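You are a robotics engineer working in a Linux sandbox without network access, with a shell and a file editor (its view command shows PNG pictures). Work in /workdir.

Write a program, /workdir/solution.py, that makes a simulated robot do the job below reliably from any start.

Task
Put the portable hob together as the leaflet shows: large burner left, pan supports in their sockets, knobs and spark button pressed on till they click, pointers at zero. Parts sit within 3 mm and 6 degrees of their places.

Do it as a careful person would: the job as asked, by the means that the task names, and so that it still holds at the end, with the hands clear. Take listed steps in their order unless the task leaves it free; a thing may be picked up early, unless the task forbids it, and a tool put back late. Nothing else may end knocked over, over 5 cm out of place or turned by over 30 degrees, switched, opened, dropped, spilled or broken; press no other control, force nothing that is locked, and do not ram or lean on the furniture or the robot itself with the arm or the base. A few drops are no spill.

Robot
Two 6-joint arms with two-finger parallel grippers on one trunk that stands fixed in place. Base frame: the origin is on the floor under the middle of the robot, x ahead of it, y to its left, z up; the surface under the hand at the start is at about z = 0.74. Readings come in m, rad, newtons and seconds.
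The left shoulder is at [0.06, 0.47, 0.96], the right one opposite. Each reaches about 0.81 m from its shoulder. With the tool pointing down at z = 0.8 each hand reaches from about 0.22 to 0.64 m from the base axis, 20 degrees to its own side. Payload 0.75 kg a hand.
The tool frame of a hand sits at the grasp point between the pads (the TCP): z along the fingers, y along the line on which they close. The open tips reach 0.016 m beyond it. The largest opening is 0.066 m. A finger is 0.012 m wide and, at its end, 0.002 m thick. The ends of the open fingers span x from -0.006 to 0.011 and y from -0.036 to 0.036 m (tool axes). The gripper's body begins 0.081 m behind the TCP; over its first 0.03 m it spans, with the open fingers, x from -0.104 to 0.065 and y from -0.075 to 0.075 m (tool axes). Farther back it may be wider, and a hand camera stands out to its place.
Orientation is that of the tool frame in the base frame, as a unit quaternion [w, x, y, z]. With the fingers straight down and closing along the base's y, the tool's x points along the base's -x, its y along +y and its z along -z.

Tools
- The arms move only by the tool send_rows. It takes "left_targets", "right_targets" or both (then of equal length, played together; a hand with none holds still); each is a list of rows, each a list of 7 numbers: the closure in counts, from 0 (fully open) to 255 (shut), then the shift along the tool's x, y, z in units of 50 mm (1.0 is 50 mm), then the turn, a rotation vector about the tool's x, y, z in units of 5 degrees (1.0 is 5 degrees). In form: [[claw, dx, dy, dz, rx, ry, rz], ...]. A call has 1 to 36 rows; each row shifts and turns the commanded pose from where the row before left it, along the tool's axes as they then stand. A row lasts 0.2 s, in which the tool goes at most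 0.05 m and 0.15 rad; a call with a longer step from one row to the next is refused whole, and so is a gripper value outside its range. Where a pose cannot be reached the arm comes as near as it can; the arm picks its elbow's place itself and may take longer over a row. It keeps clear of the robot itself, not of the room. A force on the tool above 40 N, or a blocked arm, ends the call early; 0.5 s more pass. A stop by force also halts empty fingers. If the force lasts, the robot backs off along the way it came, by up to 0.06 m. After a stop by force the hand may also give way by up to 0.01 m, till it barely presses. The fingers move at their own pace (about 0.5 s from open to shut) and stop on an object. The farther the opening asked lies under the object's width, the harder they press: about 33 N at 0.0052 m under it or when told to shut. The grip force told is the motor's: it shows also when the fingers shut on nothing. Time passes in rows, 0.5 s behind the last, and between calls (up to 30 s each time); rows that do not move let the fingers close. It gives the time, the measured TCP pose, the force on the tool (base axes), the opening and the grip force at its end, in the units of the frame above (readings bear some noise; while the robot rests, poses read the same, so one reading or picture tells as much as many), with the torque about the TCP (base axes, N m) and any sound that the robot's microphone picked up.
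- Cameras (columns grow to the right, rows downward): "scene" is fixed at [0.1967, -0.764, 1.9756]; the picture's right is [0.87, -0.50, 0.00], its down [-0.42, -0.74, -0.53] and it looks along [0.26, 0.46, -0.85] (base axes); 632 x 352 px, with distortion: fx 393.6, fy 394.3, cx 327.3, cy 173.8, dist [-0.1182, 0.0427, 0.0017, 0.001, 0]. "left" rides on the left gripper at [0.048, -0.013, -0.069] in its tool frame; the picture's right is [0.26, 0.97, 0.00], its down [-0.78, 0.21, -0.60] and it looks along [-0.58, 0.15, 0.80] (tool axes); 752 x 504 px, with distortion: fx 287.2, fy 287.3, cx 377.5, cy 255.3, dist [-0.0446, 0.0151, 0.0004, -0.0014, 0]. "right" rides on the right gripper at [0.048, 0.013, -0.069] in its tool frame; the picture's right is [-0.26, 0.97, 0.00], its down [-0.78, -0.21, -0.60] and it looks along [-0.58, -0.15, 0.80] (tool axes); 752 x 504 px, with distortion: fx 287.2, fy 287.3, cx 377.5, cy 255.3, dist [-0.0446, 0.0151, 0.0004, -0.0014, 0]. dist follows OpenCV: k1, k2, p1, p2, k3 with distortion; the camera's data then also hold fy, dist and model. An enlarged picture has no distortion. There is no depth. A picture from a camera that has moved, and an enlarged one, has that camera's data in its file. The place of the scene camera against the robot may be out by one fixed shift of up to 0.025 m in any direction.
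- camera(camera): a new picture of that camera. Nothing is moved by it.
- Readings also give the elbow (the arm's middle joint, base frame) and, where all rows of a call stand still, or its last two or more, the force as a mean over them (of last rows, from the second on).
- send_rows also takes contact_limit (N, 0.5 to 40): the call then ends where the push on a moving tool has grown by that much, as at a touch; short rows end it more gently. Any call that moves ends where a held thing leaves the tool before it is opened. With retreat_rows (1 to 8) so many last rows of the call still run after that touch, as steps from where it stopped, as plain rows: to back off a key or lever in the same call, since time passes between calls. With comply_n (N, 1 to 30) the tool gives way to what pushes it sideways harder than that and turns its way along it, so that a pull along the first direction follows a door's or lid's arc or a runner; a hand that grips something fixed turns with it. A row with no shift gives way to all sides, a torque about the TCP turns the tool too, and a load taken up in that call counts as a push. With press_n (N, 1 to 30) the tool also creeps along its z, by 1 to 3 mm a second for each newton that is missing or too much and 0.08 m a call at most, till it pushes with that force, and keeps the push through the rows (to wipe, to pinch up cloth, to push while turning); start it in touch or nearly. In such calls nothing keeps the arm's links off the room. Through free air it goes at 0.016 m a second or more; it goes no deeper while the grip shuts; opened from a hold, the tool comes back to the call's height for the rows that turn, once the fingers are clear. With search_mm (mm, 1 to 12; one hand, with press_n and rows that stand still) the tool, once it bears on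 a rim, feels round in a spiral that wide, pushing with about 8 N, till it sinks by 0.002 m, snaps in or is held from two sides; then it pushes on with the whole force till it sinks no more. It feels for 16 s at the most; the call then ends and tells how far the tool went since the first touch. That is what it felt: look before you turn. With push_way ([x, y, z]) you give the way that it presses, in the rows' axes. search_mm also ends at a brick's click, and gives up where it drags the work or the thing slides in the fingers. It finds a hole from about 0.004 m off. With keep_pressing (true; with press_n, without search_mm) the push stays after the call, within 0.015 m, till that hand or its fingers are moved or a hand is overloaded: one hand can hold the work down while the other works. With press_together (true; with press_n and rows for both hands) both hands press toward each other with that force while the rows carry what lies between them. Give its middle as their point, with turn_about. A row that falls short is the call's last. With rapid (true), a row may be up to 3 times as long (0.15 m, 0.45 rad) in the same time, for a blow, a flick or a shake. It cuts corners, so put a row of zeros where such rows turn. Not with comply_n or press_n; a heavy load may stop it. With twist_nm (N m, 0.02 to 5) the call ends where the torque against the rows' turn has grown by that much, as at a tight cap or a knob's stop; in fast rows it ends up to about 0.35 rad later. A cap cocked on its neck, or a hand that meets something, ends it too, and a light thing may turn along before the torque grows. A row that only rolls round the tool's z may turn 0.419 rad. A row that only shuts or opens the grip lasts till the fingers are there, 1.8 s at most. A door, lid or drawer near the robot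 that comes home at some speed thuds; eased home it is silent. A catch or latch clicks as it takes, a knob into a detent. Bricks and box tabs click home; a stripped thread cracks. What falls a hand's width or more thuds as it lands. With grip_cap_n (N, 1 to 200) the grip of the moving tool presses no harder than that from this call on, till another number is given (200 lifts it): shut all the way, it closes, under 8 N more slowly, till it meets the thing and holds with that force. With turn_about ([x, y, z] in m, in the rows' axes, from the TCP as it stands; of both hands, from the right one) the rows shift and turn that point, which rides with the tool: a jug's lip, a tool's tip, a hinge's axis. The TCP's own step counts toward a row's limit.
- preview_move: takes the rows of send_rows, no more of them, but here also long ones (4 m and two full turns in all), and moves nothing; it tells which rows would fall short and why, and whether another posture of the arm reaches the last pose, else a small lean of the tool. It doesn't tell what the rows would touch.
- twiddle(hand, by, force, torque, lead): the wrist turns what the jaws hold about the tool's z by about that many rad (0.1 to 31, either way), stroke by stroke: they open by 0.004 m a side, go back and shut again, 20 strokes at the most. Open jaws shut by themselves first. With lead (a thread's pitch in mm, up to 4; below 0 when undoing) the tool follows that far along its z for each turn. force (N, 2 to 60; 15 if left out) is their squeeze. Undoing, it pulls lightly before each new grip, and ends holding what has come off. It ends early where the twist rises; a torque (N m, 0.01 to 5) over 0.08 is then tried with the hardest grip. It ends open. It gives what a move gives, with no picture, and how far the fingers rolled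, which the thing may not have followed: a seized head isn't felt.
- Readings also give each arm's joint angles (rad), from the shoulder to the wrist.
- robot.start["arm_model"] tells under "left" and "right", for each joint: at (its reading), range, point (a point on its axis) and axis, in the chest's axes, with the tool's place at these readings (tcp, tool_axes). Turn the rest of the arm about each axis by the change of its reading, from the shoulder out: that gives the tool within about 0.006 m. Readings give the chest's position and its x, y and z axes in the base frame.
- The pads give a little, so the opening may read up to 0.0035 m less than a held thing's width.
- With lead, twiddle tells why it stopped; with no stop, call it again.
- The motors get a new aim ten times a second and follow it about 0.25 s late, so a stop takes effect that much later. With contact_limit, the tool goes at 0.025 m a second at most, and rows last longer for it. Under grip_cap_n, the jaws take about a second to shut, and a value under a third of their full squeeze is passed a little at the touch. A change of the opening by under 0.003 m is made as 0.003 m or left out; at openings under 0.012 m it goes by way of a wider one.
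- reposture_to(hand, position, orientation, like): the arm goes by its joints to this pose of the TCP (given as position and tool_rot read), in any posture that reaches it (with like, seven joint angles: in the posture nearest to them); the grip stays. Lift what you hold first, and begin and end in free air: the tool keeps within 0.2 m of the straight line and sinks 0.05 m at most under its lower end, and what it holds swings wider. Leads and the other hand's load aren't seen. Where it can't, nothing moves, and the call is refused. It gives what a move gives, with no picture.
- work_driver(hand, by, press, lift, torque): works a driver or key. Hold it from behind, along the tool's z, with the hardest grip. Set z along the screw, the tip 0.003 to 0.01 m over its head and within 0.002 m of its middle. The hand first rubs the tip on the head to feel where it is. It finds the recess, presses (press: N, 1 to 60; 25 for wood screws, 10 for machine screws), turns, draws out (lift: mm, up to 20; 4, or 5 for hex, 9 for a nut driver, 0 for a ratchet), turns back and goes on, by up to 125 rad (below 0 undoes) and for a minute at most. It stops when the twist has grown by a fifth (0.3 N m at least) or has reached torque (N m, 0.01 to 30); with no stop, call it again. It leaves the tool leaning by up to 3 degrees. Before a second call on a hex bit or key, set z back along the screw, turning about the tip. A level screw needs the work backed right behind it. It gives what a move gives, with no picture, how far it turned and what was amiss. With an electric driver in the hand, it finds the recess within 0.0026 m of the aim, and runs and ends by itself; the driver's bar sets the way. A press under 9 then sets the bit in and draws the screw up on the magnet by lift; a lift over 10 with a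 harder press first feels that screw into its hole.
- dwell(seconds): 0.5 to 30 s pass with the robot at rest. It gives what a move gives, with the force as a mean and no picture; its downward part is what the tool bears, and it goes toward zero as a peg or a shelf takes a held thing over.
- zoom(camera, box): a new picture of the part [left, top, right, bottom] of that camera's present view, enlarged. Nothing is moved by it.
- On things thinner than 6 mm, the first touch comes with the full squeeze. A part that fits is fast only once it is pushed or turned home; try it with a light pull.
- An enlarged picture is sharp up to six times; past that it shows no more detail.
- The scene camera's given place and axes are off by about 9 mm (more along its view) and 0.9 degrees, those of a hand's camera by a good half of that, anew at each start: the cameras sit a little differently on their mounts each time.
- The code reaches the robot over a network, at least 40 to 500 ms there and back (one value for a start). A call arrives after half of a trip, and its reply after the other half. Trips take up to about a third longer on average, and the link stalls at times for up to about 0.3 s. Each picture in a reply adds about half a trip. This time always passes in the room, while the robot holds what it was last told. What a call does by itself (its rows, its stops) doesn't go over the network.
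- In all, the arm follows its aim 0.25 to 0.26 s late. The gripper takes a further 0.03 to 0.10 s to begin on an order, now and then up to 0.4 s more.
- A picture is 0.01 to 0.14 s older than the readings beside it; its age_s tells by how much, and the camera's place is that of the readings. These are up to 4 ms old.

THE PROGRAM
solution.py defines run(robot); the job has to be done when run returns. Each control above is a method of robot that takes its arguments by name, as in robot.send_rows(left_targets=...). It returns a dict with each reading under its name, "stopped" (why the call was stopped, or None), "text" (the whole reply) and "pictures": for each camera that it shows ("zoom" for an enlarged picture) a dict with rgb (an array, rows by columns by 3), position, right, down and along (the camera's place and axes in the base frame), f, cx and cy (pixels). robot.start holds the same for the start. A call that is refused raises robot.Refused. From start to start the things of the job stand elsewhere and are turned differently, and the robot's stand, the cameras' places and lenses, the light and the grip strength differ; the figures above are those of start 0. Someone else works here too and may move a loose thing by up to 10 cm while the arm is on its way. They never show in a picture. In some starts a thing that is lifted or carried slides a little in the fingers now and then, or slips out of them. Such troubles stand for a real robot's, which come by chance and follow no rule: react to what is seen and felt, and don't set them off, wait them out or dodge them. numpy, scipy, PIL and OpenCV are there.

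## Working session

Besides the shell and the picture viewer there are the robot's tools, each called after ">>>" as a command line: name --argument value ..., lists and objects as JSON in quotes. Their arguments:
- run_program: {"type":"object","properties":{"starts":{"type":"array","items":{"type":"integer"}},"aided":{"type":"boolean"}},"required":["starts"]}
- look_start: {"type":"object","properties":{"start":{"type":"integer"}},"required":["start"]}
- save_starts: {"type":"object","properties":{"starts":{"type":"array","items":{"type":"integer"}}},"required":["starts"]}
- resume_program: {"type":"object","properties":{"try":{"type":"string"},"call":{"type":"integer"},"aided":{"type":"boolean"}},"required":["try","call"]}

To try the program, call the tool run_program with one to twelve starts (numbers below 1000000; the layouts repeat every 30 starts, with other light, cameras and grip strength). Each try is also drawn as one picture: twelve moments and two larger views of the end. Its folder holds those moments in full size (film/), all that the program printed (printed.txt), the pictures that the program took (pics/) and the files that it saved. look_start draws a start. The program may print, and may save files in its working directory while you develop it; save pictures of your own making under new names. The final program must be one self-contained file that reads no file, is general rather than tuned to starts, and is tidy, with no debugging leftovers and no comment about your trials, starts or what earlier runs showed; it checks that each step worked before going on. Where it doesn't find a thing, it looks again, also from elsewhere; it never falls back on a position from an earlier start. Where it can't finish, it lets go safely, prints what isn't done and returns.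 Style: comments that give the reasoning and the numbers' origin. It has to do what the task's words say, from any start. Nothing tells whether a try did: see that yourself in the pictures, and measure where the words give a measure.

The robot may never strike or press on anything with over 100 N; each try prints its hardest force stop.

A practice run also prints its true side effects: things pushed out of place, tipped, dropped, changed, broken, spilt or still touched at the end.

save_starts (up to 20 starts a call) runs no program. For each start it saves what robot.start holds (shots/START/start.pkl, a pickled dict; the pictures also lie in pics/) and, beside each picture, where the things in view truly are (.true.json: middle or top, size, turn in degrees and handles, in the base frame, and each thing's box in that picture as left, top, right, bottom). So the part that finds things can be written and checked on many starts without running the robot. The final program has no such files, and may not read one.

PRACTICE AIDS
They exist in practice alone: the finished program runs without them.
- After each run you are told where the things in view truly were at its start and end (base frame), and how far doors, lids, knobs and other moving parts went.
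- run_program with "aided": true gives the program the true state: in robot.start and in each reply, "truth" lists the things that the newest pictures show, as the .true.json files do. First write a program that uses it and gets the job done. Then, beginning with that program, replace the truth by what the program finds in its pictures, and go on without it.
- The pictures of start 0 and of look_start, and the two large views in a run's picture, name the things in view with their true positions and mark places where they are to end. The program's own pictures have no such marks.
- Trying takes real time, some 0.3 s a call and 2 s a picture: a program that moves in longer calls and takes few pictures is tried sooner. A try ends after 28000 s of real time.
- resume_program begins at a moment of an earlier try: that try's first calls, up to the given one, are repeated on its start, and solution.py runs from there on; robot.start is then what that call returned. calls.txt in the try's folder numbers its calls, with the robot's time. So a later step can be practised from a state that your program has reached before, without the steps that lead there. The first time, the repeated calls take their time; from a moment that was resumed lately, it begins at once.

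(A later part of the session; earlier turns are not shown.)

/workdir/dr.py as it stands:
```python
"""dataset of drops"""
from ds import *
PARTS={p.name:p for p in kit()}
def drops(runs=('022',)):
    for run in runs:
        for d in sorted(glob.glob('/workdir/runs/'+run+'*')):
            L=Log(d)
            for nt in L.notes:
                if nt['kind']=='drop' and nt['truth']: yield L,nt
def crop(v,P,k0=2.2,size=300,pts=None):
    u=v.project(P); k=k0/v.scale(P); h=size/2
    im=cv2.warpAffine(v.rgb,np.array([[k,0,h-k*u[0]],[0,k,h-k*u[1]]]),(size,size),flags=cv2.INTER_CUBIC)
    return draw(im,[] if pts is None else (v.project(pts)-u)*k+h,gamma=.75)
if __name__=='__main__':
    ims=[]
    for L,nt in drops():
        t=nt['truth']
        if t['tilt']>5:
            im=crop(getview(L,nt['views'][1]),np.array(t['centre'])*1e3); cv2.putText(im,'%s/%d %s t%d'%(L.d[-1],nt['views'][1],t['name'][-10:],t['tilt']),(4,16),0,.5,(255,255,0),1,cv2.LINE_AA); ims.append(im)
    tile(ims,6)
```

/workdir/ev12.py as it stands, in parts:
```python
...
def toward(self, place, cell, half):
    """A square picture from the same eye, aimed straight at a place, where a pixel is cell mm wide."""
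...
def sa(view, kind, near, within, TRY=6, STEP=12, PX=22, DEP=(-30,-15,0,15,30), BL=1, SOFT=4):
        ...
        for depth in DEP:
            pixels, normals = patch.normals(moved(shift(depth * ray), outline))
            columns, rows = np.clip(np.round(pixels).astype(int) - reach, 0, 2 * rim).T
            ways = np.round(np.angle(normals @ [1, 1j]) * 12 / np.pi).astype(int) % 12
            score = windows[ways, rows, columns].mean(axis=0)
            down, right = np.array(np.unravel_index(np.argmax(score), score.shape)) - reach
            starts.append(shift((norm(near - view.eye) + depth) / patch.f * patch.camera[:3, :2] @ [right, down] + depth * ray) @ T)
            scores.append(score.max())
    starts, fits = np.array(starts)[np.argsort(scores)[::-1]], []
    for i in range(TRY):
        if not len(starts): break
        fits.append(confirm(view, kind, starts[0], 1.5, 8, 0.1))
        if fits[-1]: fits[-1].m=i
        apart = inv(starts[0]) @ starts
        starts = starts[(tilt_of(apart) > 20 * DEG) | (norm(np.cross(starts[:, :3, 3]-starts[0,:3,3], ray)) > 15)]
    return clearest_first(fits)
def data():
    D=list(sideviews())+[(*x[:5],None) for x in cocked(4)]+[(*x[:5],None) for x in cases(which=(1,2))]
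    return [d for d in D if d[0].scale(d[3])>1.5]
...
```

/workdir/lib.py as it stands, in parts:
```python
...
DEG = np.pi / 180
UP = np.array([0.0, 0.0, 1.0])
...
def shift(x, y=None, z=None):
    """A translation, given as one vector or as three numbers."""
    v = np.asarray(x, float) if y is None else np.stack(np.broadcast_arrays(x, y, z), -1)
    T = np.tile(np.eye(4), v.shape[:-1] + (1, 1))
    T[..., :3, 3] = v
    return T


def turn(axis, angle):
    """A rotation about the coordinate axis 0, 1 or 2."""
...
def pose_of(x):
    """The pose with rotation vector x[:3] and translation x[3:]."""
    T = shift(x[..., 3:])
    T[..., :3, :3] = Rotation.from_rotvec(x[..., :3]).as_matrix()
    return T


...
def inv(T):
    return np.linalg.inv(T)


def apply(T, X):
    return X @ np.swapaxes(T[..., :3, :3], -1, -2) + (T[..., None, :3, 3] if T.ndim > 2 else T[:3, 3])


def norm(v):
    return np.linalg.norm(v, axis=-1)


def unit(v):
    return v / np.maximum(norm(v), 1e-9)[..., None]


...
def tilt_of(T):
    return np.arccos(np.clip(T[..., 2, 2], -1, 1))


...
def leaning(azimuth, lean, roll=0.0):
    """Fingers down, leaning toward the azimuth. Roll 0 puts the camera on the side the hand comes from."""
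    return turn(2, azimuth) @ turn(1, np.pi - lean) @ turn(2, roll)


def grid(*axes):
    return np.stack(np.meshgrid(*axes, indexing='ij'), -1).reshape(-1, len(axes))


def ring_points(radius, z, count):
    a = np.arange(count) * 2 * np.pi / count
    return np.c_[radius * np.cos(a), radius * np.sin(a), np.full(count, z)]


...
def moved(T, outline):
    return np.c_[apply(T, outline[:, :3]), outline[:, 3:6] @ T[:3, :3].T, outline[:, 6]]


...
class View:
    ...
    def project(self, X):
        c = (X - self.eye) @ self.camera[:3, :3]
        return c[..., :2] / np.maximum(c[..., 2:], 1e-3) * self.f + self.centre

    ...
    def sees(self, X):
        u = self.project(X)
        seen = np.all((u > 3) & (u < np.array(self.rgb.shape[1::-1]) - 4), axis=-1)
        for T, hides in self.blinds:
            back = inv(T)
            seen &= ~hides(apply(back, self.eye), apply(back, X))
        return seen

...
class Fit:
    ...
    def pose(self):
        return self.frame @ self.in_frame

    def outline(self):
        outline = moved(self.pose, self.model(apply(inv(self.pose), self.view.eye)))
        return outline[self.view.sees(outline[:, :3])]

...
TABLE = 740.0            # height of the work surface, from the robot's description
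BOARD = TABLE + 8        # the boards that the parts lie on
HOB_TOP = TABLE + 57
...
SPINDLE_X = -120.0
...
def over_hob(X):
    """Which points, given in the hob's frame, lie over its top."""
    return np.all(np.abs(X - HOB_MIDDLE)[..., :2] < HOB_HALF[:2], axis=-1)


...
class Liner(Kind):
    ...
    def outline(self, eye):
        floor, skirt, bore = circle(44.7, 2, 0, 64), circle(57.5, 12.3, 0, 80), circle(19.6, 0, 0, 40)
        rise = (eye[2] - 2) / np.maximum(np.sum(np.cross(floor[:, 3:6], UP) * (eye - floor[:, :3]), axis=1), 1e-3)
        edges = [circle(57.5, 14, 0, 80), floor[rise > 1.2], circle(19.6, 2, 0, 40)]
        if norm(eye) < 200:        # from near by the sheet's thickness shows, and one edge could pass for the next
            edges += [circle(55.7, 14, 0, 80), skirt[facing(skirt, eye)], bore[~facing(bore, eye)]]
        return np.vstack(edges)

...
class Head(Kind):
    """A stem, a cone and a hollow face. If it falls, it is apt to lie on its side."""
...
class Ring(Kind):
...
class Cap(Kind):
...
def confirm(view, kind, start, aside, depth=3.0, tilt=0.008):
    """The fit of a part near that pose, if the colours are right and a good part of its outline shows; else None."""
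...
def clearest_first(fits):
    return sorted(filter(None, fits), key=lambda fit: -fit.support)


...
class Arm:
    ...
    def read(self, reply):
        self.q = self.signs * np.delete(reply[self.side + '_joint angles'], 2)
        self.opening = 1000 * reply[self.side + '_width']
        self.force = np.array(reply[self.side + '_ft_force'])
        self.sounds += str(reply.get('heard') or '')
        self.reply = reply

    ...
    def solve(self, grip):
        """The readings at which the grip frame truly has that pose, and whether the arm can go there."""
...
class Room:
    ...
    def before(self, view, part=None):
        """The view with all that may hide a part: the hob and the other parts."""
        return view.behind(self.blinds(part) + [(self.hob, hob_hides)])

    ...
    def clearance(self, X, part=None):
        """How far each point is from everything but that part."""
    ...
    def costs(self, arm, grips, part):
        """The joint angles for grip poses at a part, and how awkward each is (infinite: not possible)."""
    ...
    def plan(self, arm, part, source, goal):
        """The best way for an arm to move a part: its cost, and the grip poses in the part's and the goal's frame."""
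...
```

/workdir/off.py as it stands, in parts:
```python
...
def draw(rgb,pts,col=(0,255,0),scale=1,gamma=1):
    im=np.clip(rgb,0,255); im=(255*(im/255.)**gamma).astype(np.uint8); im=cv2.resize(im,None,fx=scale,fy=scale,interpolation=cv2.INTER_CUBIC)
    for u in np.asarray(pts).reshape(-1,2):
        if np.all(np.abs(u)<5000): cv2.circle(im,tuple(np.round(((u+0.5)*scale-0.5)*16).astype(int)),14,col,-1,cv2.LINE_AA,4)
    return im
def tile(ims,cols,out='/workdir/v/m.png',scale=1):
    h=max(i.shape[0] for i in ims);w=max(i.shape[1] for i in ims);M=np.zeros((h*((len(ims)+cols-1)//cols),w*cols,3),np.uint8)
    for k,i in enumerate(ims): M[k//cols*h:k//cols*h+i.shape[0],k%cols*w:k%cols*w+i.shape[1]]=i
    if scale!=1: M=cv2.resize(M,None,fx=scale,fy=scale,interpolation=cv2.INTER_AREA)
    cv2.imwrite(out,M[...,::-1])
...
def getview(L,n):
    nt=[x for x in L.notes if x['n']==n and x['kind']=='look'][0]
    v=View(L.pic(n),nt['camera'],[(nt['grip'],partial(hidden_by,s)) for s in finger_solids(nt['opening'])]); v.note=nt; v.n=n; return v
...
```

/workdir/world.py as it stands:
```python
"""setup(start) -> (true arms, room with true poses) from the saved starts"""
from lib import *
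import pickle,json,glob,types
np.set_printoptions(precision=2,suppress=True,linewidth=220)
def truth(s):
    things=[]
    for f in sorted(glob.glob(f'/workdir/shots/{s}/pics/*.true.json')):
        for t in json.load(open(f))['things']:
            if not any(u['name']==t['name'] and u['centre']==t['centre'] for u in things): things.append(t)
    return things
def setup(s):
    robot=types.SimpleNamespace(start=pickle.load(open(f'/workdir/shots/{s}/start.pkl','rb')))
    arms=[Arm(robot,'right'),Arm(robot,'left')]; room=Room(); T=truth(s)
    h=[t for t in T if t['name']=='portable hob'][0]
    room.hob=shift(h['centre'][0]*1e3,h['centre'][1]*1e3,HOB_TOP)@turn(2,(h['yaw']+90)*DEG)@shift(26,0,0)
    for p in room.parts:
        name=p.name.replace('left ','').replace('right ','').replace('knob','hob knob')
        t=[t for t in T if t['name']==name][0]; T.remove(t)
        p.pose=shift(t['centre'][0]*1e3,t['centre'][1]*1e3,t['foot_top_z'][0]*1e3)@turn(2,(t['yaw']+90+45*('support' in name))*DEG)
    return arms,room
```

```bash
cd /workdir && sed -i 's/^    starts, fits = np.array(starts)\[np.argsort(scores)\[::-1\]\], \[\]/    global DBG; DBG=(np.array(starts),np.array(scores),patch,slope)\n&/' ev12.py && cat > t.py <<'EOF'
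import ev12
from ev12 import *
D=data(); ims=[]
for i,d in enumerate(D):
    v,room,part,c,t,P=d; k=part.kind
    if v.tag in('51/151','51/153','51/268','35/194','35/231','3/121'):
        rng=np.random.default_rng(i); near=c+np.r_[rng.uniform(-35,35,2),rng.uniform(-20,20)]
        sa(room.before(v,part),part.kind,near,55,TRY=0); S,sc,patch,slope=ev12.DBG
        m=apply(S,k.height/2*UP[None])[:,0]; dd=norm(np.cross(m-v.eye,unit(c-v.eye))); good=dd<7
        b=np.argmax(sc); g=np.argmax(sc*good)
        print(v.tag,'best %.2f'%sc[b],'true %.2f'%sc[g],good.sum(),'rank',(sc>sc[g]).sum())
        for T,im in((S[b],patch.rgb),(S[g],np.repeat(255*np.abs(slope)[...,None],3,2))):
            ims.append(draw(im,patch.project(moved(T,k.outline(apply(inv(T),v.eye)))[:,:3]),scale=2.3))
tile(ims,4)
EOF
python t.py
```

```text
51/151 best 0.39 true 0.31 39 rank 24
51/153 best 0.49 true 0.49 189 rank 0
51/268 best 0.64 true 0.33 10 rank 442
35/194 best 0.47 true 0.35 30 rank 40
35/231 best 0.42 true 0.35 49 rank 42
3/121 best 0.45 true 0.34 142 rank 44
```

View /workdir/v/m.png

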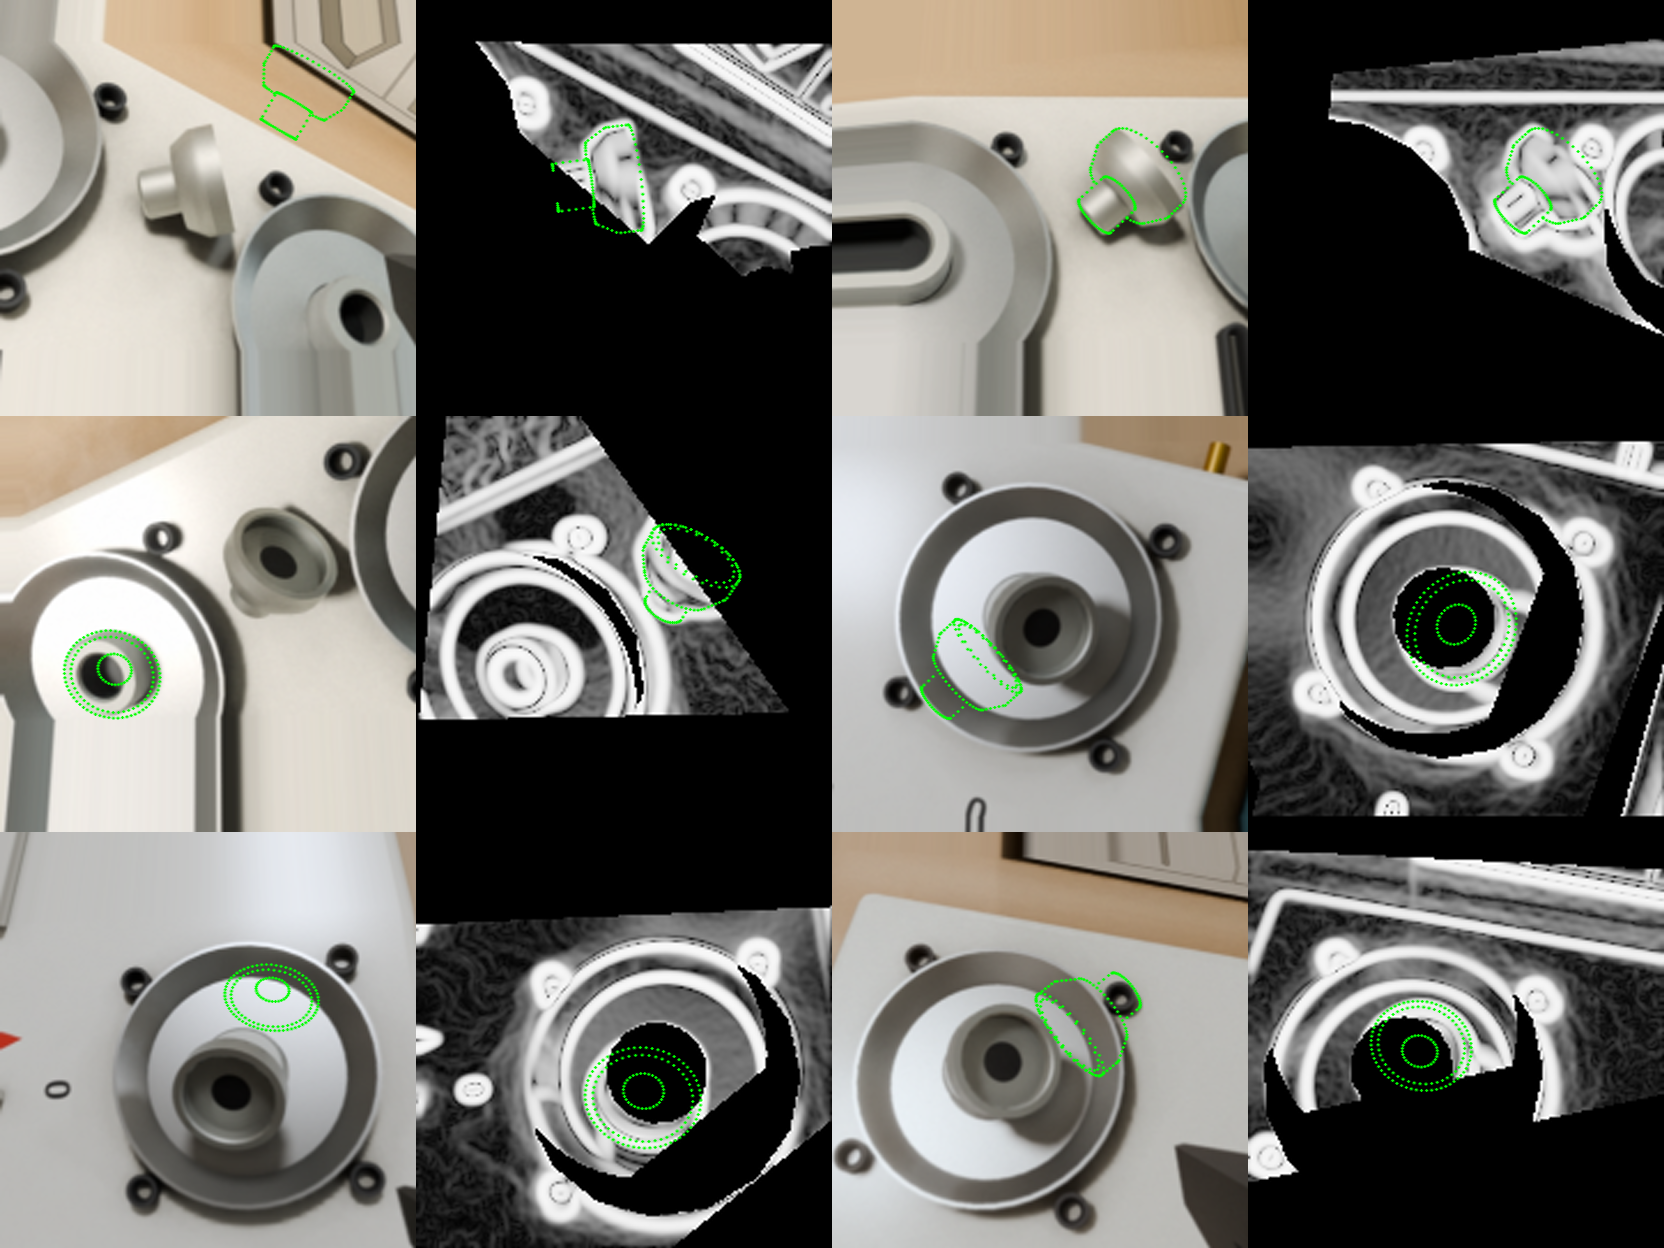

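```bash
cd /workdir && python - <<'EOF'
s=open('ev12.py').read()
a=s.index('def sa('); b=s.index('def data()')
s=s[:a]+'''def sa(view, kind, near, within, TRY=6, STEP=12, PX=22, DEP=45, BL=1, SOFT=8, EVEN=1):
    cell = max(min(kind.radius, 40) / PX, 1/kind.sharpest)
    reach, rim = int(within / cell), int(1.4 * np.hypot(kind.radius, kind.height / 2) / cell)
    patch, _ = toward(view, near, cell, reach + rim)
    ray = patch.camera[:3, 2]
    slope = patch.slope(BL) @ [1, 1j]
    m=np.abs(slope); slope=slope/(m+SOFT/15*(1-m))
    turned = slope * np.exp(-1j * np.pi / 12 * np.arange(12))[:, None, None]
    votes = np.float32(np.abs(turned.real) - np.abs(turned.imag))
    windows = np.lib.stride_tricks.sliding_window_view(votes, (2 * reach + 1,) * 2, axis=(1, 2))
    steps = np.arange(rim, rim + 2 * reach + 1)
    rays = unit(patch.rays(grid(steps, steps)[:, ::-1]))
    distances = norm(near - view.eye) + np.arange(-DEP, DEP + 1, 15)
    free = [view.sees(view.eye + d * rays) for d in distances]
    leans = grid(np.arange(-8, 9), np.arange(-8, 9), [0], [0], [0], [0]) * STEP * DEG
    leans = pose_of(leans[norm(leans) < 1.6])
    starts, scores = [], []
    for T in shift(near) @ leans[leans[:, :3, 2] @ -ray > kind.flattest] @ shift(-kind.height / 2 * UP):
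        outline = moved(T, kind.outline(apply(inv(T), view.eye)))
        outline = outline[np.unique(patch.project(outline[:, :3]) // (0.004*len(outline)+2.5) @ [1, 1j], return_index=True)[1]] if EVEN else outline[::1 + len(outline) // 80]
        for d, ok in zip(distances, free):
            there = shift(view.eye + d * ray - near)
            pixels, normals = patch.normals(moved(there, outline))
            columns, rows = np.clip(np.round(pixels).astype(int) - reach, 0, 2 * rim).T
            ways = np.round(np.angle(normals @ [1, 1j]) * 12 / np.pi).astype(int) % 12
            score = sum(windows[k] for k in zip(ways, rows, columns)).ravel() * ok / len(outline)
            swing = pose_of(np.r_[np.cross(ray, rays[np.argmax(score)]), view.eye]) @ shift(-view.eye)
            starts.append(swing @ there @ T)
            scores.append(score.max())
    global DBG; DBG=(np.array(starts),np.array(scores),patch,slope)
    starts, fits = np.array(starts)[np.argsort(scores)[::-1]], []
    for i in range(TRY):
        if not len(starts): break
        fits.append(confirm(view, kind, starts[0], 1.5, 8, 0.1))
        if fits[-1]: fits[-1].m=i
        apart = inv(starts[0]) @ starts
        starts = starts[(tilt_of(apart) > 20 * DEG) | (norm(np.cross(starts[:, :3, 3]-starts[0,:3,3], ray)) > 15)]
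    return clearest_first(fits)
'''+s[b:]
open('ev12.py','w').write(s)
EOF
time OMP_NUM_THREADS=1 python ev12.py | cut -c1-160
```

```text
51/151       urner head t61 7.9s| OK0.87/0/t61
51/153       urner head t61 8.8s| 
51/155       urner head t61 8.1s| OK0.81/0/t61
51/229       urner head t61 10.6s| OK0.83/0/t61
51/235       urner head t61 8.6s| OK0.68/0/t60
51/237       urner head t61 6.3s| OK0.63/0/t61
51/239       urner head t61 8.4s| OK0.84/0/t61
51/266       urner head t61 7.7s| OK0.90/0/t61 OK0.89/5/t61 OK0.64/3/t53 pl0.61/1/t38
51/268       urner head t61 8.3s| OK0.97/0/t61
51/270       urner head t61 9.1s| OK0.97/0/t61 OK0.87/3/t61
start4/186   urner head t49 7.0s| OK0.98/0/t48 OK0.98/1/t48 OK0.57/5/t49
start4/188   urner head t49 6.2s| OK0.95/3/t48
start5/176   urner head t42 6.1s| OK0.96/1/t41 OK0.61/0/t48
start5/178   urner head t42 7.6s| OK0.71/0/t43 OK0.67/1/t43 OK0.60/2/t42
35/180       urner head t35 8.7s| OK0.97/5/t34 OK0.95/0/t34 OK0.57/4/t28
35/187       urner head t35 7.7s| OK0.97/2/t34 OK0.96/0/t34 OK0.96/4/t34
35/194       urner head t35 9.7s| OK0.99/0/t34 OK0.95/2/t34 OK0.95/3/t35
35/216       urner head t35 8.3s| OK0.97/5/t34 OK0.96/0/t34 OK0.96/3/t34
35/231       urner head t35 8.2s| OK0.95/0/t34 OK0.94/5/t34
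35/239       urner head t35 8.5s| OK0.99/0/t34 OK0.98/4/t35 pl0.65/2/t20
35/246       urner head t35 7.1s| OK0.99/1/t34 pl0.61/2/t20 pl0.60/3/t19 pl0.56/0/t15
0/62         drip liner t38 4.8s| OK0.85/0/t38 OK0.66/3/t36
0/64         drip liner t38 4.7s| OK0.86/0/t38 OK0.63/3/t36
1/287        flame ring t22 3.1s| OK0.71/1/t21 OK0.70/0/t22
1/289        flame ring t22 3.0s| OK0.74/2/t22 OK0.71/3/t22 OK0.58/4/t9
3/62         drip liner t33 3.7s| OK0.86/4/t32 OK0.85/0/t33 OK0.63/2/t31
3/64         drip liner t33 3.9s| OK0.61/0/t33
3/121        urner head t31 8.0s| OK0.97/0/t30 OK0.69/2/t27 OK0.60/1/t20
3/123        urner head t31 8.3s| OK0.97/0/t30 OK0.97/3/t30 OK0.97/4/t30
3/442        burner cap t15 3.4s| OK0.93/0/t14 OK0.93/2/t14 OK0.79/3/t27 OK0.79/4/t27
3/444        burner cap t15 3.1s| OK1.00/0/t3 OK1.00/1/t12 OK1.00/2/t15 OK1.00/3/t7
3/550        burner cap t16 4.0s| OK0.96/3/t17 OK0.94/0/t7 OK0.94/5/t7 OK0.90/2/t17
3/552        burner cap t16 3.7s| OK1.00/0/t10 OK1.00/1/t21 OK1.00/2/t11 OK1.00/3/t18
3/568        an support t10 6.1s| OK0.80/0/t9 OK0.80/4/t9 OK0.63/1/t8 OK0.58/3/t8
3/570        an support t10 6.5s| OK0.75/1/t9
4/99         drip liner t39 3.5s| OK0.63/3/t37 OK0.61/0/t37
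4/101        drip liner t39 3.6s| OK0.90/5/t39 OK0.59/0/t39
4/186        urner head t49 6.5s| OK0.98/1/t48 OK0.98/2/t48 OK0.98/5/t48
4/188        urner head t49 5.3s| OK0.60/1/t46
4/224        flame ring t11 3.5s| OK0.85/0/t12 OK0.84/1/t7 OK0.84/3/t15 OK0.81/5/t15
4/226        flame ring t11 3.5s| OK0.88/5/t9 OK0.87/0/t9 OK0.86/2/t12 OK0.81/1/t13
4/242        burner cap t25 3.0s| OK0.97/2/t24 OK0.94/1/t28 pl0.89/0/t44 pl0.89/4/t43
4/244        burner cap t25 3.0s| OK0.96/0/t38 OK0.96/2/t38 OK0.91/1/t28 OK0.87/3/t35
5/176        urner head t42 5.1s| OK0.60/0/t43 OK0.60/3/t49
5/178        urner head t42 5.6s| OK0.99/1/t41 OK0.72/5/t44
5/268        an support t21 6.7s| OK0.71/4/t21 OK0.62/3/t21
5/270        an support t21 6.7s| OK0.70/4/t21
6/144        urner head t21 8.3s| OK0.93/0/t21 OK0.68/5/t32 OK0.58/4/t8
6/146        urner head t21 6.6s| OK0.57/3/t9 OK0.56/0/t16 OK0.56/2/t16
6/221        flame ring t28 3.5s| OK0.70/3/t32 pl0.63/5/t9 pl0.59/4/t7 pl0.58/0/t12
6/223        flame ring t28 3.8s| pl0.60/3/t8 pl0.60/5/t7 OK0.60/4/t21 pl0.58/0/t12
6/258        burner cap t27 3.9s| OK0.90/1/t32 OK0.89/2/t31 OK0.88/0/t36 OK0.88/3/t31
6/260        burner cap t27 3.9s| OK0.92/1/t32 OK0.91/3/t32 OK0.91/5/t30 OK0.84/2/t31
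first ok 51 any ok 52 of 53
real	2m55.736s
user	5m9.727s
sys	0m3.515s
```

```bash
cd /workdir && cat > t.py <<'EOF'
from dr import *
ims=[]
L=Log('022_start5')
for n in (210,212,214): ims.append(crop(getview(L,n),np.array([523,-389,756.]),5,380))
ims.append(crop(getview(L,196),np.array([568,-360,756.]),5,380))
for n in (248,250,252): ims.append(crop(getview(L,n),np.array([630,-364,754.]),5,380))
ims.append(crop(getview(L,232),np.array([478,-360,754.]),5,380))
L=Log('022_start0')
for n in (179,181): ims.append(crop(getview(L,n),np.array([654,240,764.]),5,380))
L=Log('022_start6')
for n in (223,): ims.append(crop(getview(L,n),np.array([564,-218,815.]),5,380))
for n in (260,): ims.append(crop(getview(L,n),np.array([578,-188,824.]),5,380))
tile(ims,4)
EOF
python t.py
```

```text
(no output)
```

View /workdir/v/m.png

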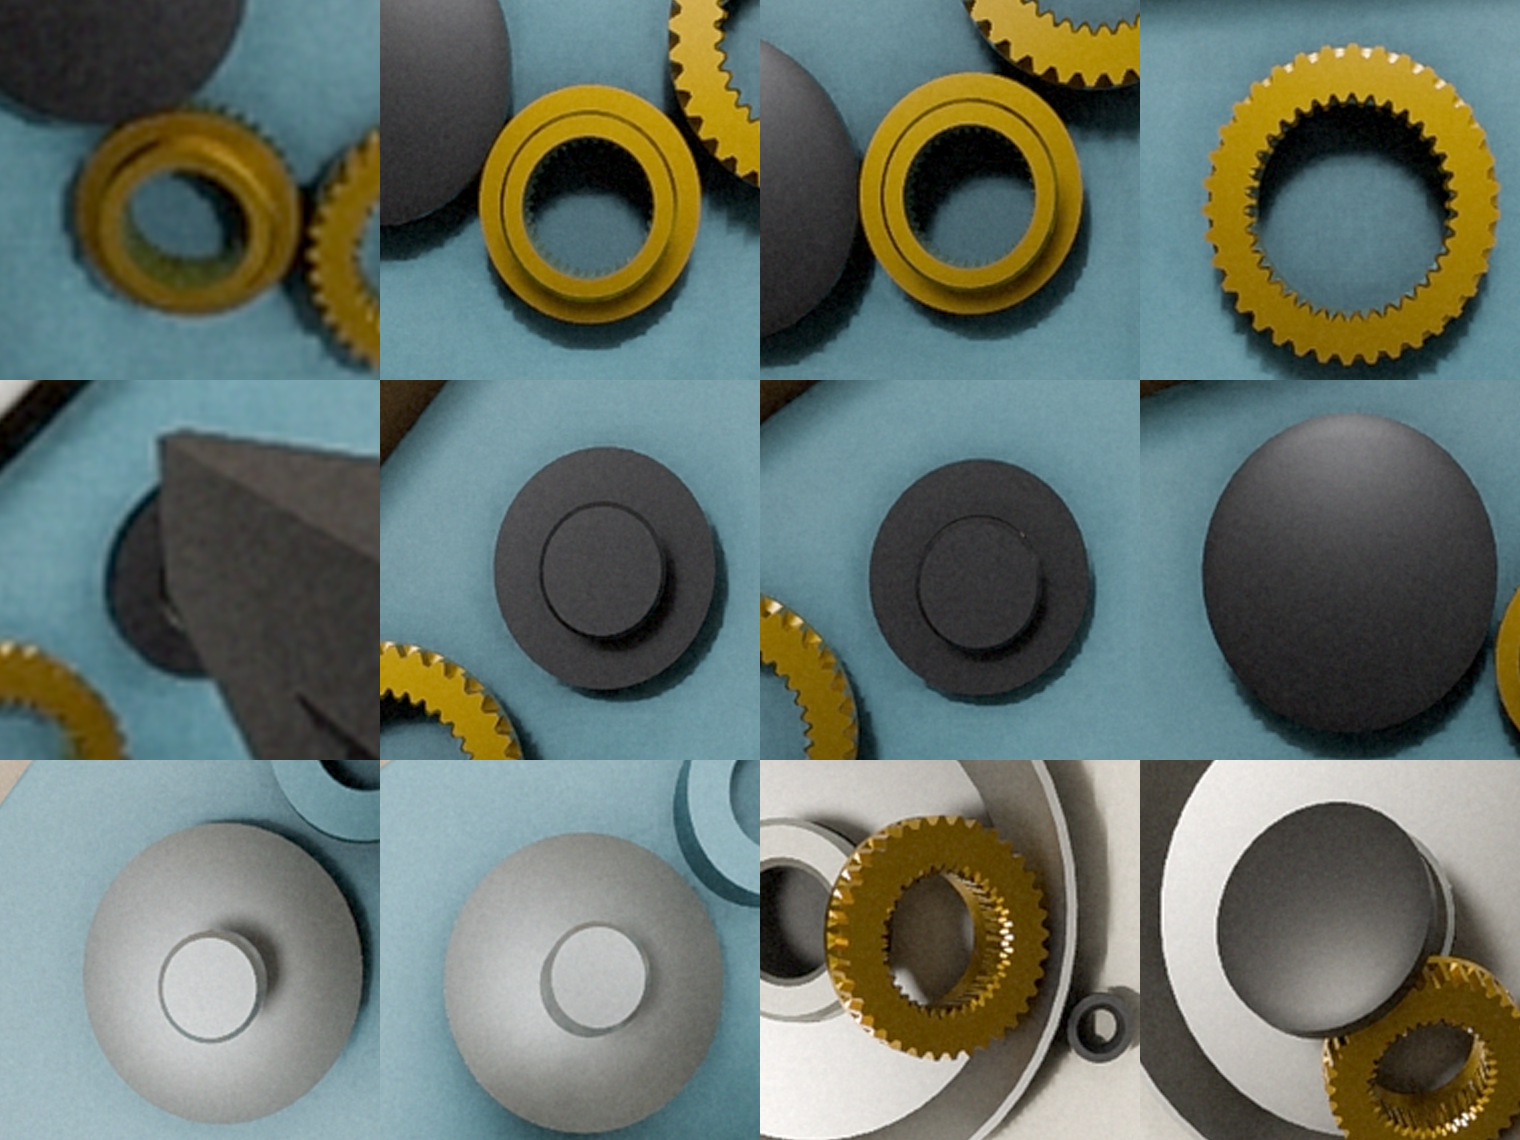

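```bash
cd /workdir && cat > mc4.py <<'EOF'
"""planner Monte Carlo: righting parts by a slanted stop"""
from world import *
import sys,time
from multiprocessing import Pool
cv2.setNumThreads(1)
TILT=float(sys.argv[1])*DEG
def mk(pivot):
    def grips(self):
        lean, roll = grid(np.arange(10, 170, 5) * DEG, [0, np.pi]).T
        return shift(0, 0, pivot) @ leaning(0, lean, roll) @ shift(0,0,4), 0.5*(roll==0)
    return grips
Head.grips=mk(27); Ring.grips=mk(10); Cap.grips=mk(8)
def run(s):
    rng=np.random.default_rng(s); out=[]
    try: arms,room=setup(s)
    except IndexError: return out
    for i,p in enumerate(room.parts[:8]):
        k=p.kind
        if i in (2,4,6,7):
          for mode in (('flip','side') if i==2 else ('flip',)):
            home=p.pose
            for _ in range(500):
                x,y=(rng.normal(-5,45),rng.uniform(-170,290)) if i==2 else apply(inv(room.hob),home[:3,3])[:2]+rng.normal(0,30,2)+[0,rng.uniform(0,150)]
                z=0 if over_hob(np.array([x,y,0])) else (TABLE if abs(y)<225 else BOARD)-HOB_TOP
                if mode=='flip': p.pose=room.hob@shift(x,y,z+k.height)@turn(0,np.pi); pts=apply(p.pose,ring_points(k.radius,k.height-9,16))
                else:
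                    p.pose=room.hob@shift(x,y,z)@turn(2,rng.uniform(-3.14,3.14))@shift(0,0,9)@turn(1,61*DEG)
                    pts=apply(p.pose,np.vstack([ring_points(22,29,16),ring_points(10.5,1,8)])); pts=pts[pts[:,2]>pts[:,2].min()+9]
                if room.clearance(pts,p).min()>0: break
            t0=time.time(); res=[]
            low=min(apply(turn(1,TILT),np.vstack([ring_points(k.radius,{2:24}.get(i,5),16),ring_points(9.8,0,16)]))[:,2])
            for yy in (45,-45,145,-145):
                for yaw in np.arange(8)*45*DEG:
                    goal=room.hob@shift(SPINDLE_X,yy,0)@turn(2,yaw)@shift(-k.height/2*np.sin(TILT),0,-low)@turn(1,TILT)
                    for arm in arms:
                        if not np.isfinite(room.costs(arm,p.pose@turn(2,np.arange(8)*.785)@k.grips()[0][:,None],p)[1]).any(): continue
                        c,a,b=room.plan(arm,p,p.pose,goal)
                        if np.isfinite(c) and (mode=='flip' or 90<yaw/DEG<270): res.append((c,arm,a,b,goal,yy,yaw))
            f=lambda G:'az%4.0f lean%3.0f %s'%(np.arctan2(G[1,2],G[0,2])/DEG,np.arccos(-G[2,2])/DEG,'top' if G[2,0]>0 else 'bot')
            if res:
                c,arm,a,b,goal,yy,yaw=min(res,key=lambda r:r[0]); txt='%.1f %s %s -> %s y%d yaw%d q %s'%(c,arm.side,f(p.pose@a),f(goal@b),yy,yaw/DEG,arm.solve(goal@b)[0].round(1))
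            else: txt='NONE'
            print(s,p.name[-10:],mode,int(x),int(y),'%.0fs'%(time.time()-t0),txt,flush=True); p.pose=home
        p.pose=room.hob@p.seat
if __name__=='__main__': Pool(2).map(run,range(0,6))
EOF
OMP_NUM_THREADS=1 timeout 570 python mc4.py 58 2>&1 | cut -c1-200 | head -50
```

```text
0 urner head flip 53 165 1s NONE
0 urner head side -3 224 1s NONE
0 flame ring flip -70 -144 27s NONE
1 urner head flip -127 163 33s NONE
1 urner head side -21 111 15s 3.3 left az -55 lean 30 bot -> az -40 lean 23 bot y145 yaw135 q [-0.9  0.6  1.5  0.1  0.6 -0.1]
0 burner cap flip -130 -171 26s 4.5 right az  58 lean 60 bot -> az -42 lean 62 top y-145 yaw315 q [ 0.9  0.7  1.7 -1.2  1.2 -0.8]
0 burner cap flip 59 -171 1s NONE
2 urner head flip 75 165 1s NONE
1 flame ring flip 51 -180 23s NONE
1 burner cap flip -73 -155 2s NONE
1 burner cap flip 76 -238 1s NONE
3 urner head flip 86 -61 1s NONE
2 urner head side -78 -120 27s 2.3 right az  39 lean  1 bot -> az-134 lean  2 top y-145 yaw225 q [ 0.5  0.5  1.6 -0.   1.1 -0.3]
3 urner head side -43 -117 24s 2.8 right az  61 lean 17 top -> az 161 lean  5 top y-145 yaw225 q [ 0.4  0.6  1.5  0.1  1.1 -0.4]
2 flame ring flip 0 -181 26s NONE
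2 burner cap flip -114 -92 1s NONE
2 burner cap flip 37 -179 2s NONE
3 flame ring flip -50 -172 23s NONE
3 burner cap flip -159 -217 2s NONE
4 urner head flip 69 -132 22s NONE
3 burner cap flip 35 -181 20s NONE
5 urner head flip 46 6 1s NONE
4 urner head side -78 3 37s 2.7 right az -37 lean 20 bot -> az -43 lean 13 bot y-145 yaw135 q [ 0.6  0.5  1.7 -0.3  0.9  1.5]
4 flame ring flip -5 -216 2s NONE
5 urner head side -29 -149 28s 2.4 right az 100 lean 13 bot -> az-135 lean  2 top y-145 yaw225 q [ 0.5  0.5  1.6 -0.   1.1 -0.3]
4 burner cap flip -90 -134 2s NONE
4 burner cap flip 87 -241 1s NONE
5 flame ring flip -70 -178 27s NONE
5 burner cap flip -125 -180 2s NONE
5 burner cap flip 79 -243 1s NONE
```

```bash
cd /workdir && ls && wc -l src/*.py src_024/*.py && diff -r src src_024 | head -150
```

```text
a1.py
a2.py
a3.py
a4.py
asl.py
ba.py
ba2.py
build.py
cal.py
cal0_left.pkl
cal0_right.pkl
cands.pkl
dev
dr.py
ds.py
e1.py
e2.py
e3.py
e4.py
e5.py
e6.py
e7.py
e8.py
e9.py
ev.py
ev1.py
ev10.py
ev11.py
ev12.py
ev2.py
ev3.py
ev4.py
ev5.py
ev6.py
ev7.py
ev8.py
ev9.py
fin.py
fing.py
geo.py
harness.py
judge.py
lagfit.py
lagfit2.py
lagfit3.py
lagfit4.py
lg.sh
lib.py
mc.py
mc2.py
mc3.py
mc4.py
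mock.py
mont.py
mounts.py
off.py
ov.py
pics
runs
shots
side.py
sm.py
solution.py
src
src_016
src_020
src_022
src_024
start0
study.pkl
study.py
study2.py
t.py
t2.py
tab.py
tr.py
v
views.pkl
views2.pkl
world.py
x1.py
x2.py
x3.py
x4.py
x5.py
xall.py
xdrop.py
xs.py
    97 src/a_geom.py
   248 src/b_view.py
   114 src/c_hob.py
   368 src/c_parts.py
    41 src/d_hand.py
   279 src/e_arm.py
   153 src/f_room.py
   429 src/g_job.py
    97 src_024/a_geom.py
   236 src_024/b_view.py
   114 src_024/c_hob.py
   355 src_024/c_parts.py
    41 src_024/d_hand.py
   279 src_024/e_arm.py
   153 src_024/f_room.py
   429 src_024/g_job.py
  3433 total
diff -r src/b_view.py src_024/b_view.py
36,47d35
< def turned(profile, eye):
<     """The silhouette, from any side, of a convex body with that profile of (radius, z) from the bottom up."""
<     rims = [circle(radius, z) for radius, z in profile]
<     steps = np.diff(profile, axis=0)
<     tapers = np.r_[-1e3, -steps[:, 0] / steps[:, 1], 1e3]           # the flat ends count as steep cones
<     edges = [rim[facing(rim, eye, below) != facing(rim, eye, above)] for rim, below, above in zip(rims, tapers, tapers[1:])]
<     for low, high, taper in zip(rims, rims[1:], tapers[1:]):
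<         front = facing(low, eye, taper)
<         edges += [line(low[k, :3], high[k, :3], 0, 5, 0.1) for k in np.flatnonzero(front != np.roll(front, 1))]
<     return np.vstack(edges)
< 
< 
diff -r src/c_parts.py src_024/c_parts.py
33d32
<     flattest = 0.5        # its outline holds for lines of sight whose cosine with its axis is above this
99,101c98
<     """A stem, a cone and a hollow face. If it falls, it is apt to lie on its side."""
< 
<     entry, on_top, flattest = 16.0, False, -0.5
---
>     entry, on_top = 16.0, False
106,108d102
<     def shows_face(self, eye):
<         return unit(eye - self.height * UP)[2] > 0.55
< 
110,115c104
<         rim = np.vstack([circle(self.radius, 33, 0, 64), circle(self.radius - 3, 33, 0, 48)])
<         if self.shows_face(eye):
<             return np.vstack([rim, circle(7.9, 26.4, 1, 32)])
<         body, stem = turned([(17, 15.2), (self.radius, 24), (self.radius, 33)], eye), turned([(9.8, 0.5), (9.8, 15)], eye)
<         return np.vstack([body[~hidden_by(prism(9.8, 0, 15), eye, body[:, :3])],
<                           stem[~hidden_by(prism(self.radius - 3, 15.2, 33), eye, stem[:, :3])], rim[::2] if eye[2] > 60 else rim[:0]])
---
>         return np.vstack([circle(self.radius, 33, 0, 64), circle(self.radius - 3, 33, 0, 48), circle(7.9, 26.4, 1, 32)])
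118,121c107,108
<         """Grey, with a dark hole in its face."""
<         floor, hole = (view.colours(apply(T, ring_points(r, 27, 12))) for r in (12, 3))
<         holed = brightness(hole) < 0.75 * brightness(floor)
<         return tint(floor).min() > 0.7 and (holed or not self.shows_face(apply(inv(T), view.eye)))
---
>         floor = view.colours(apply(T, ring_points(12, 27, 12)))
>         return tint(floor).min() > 0.7 and brightness(view.colours(apply(T, ring_points(3, 27, 6)))) < 0.75 * brightness(floor)
```

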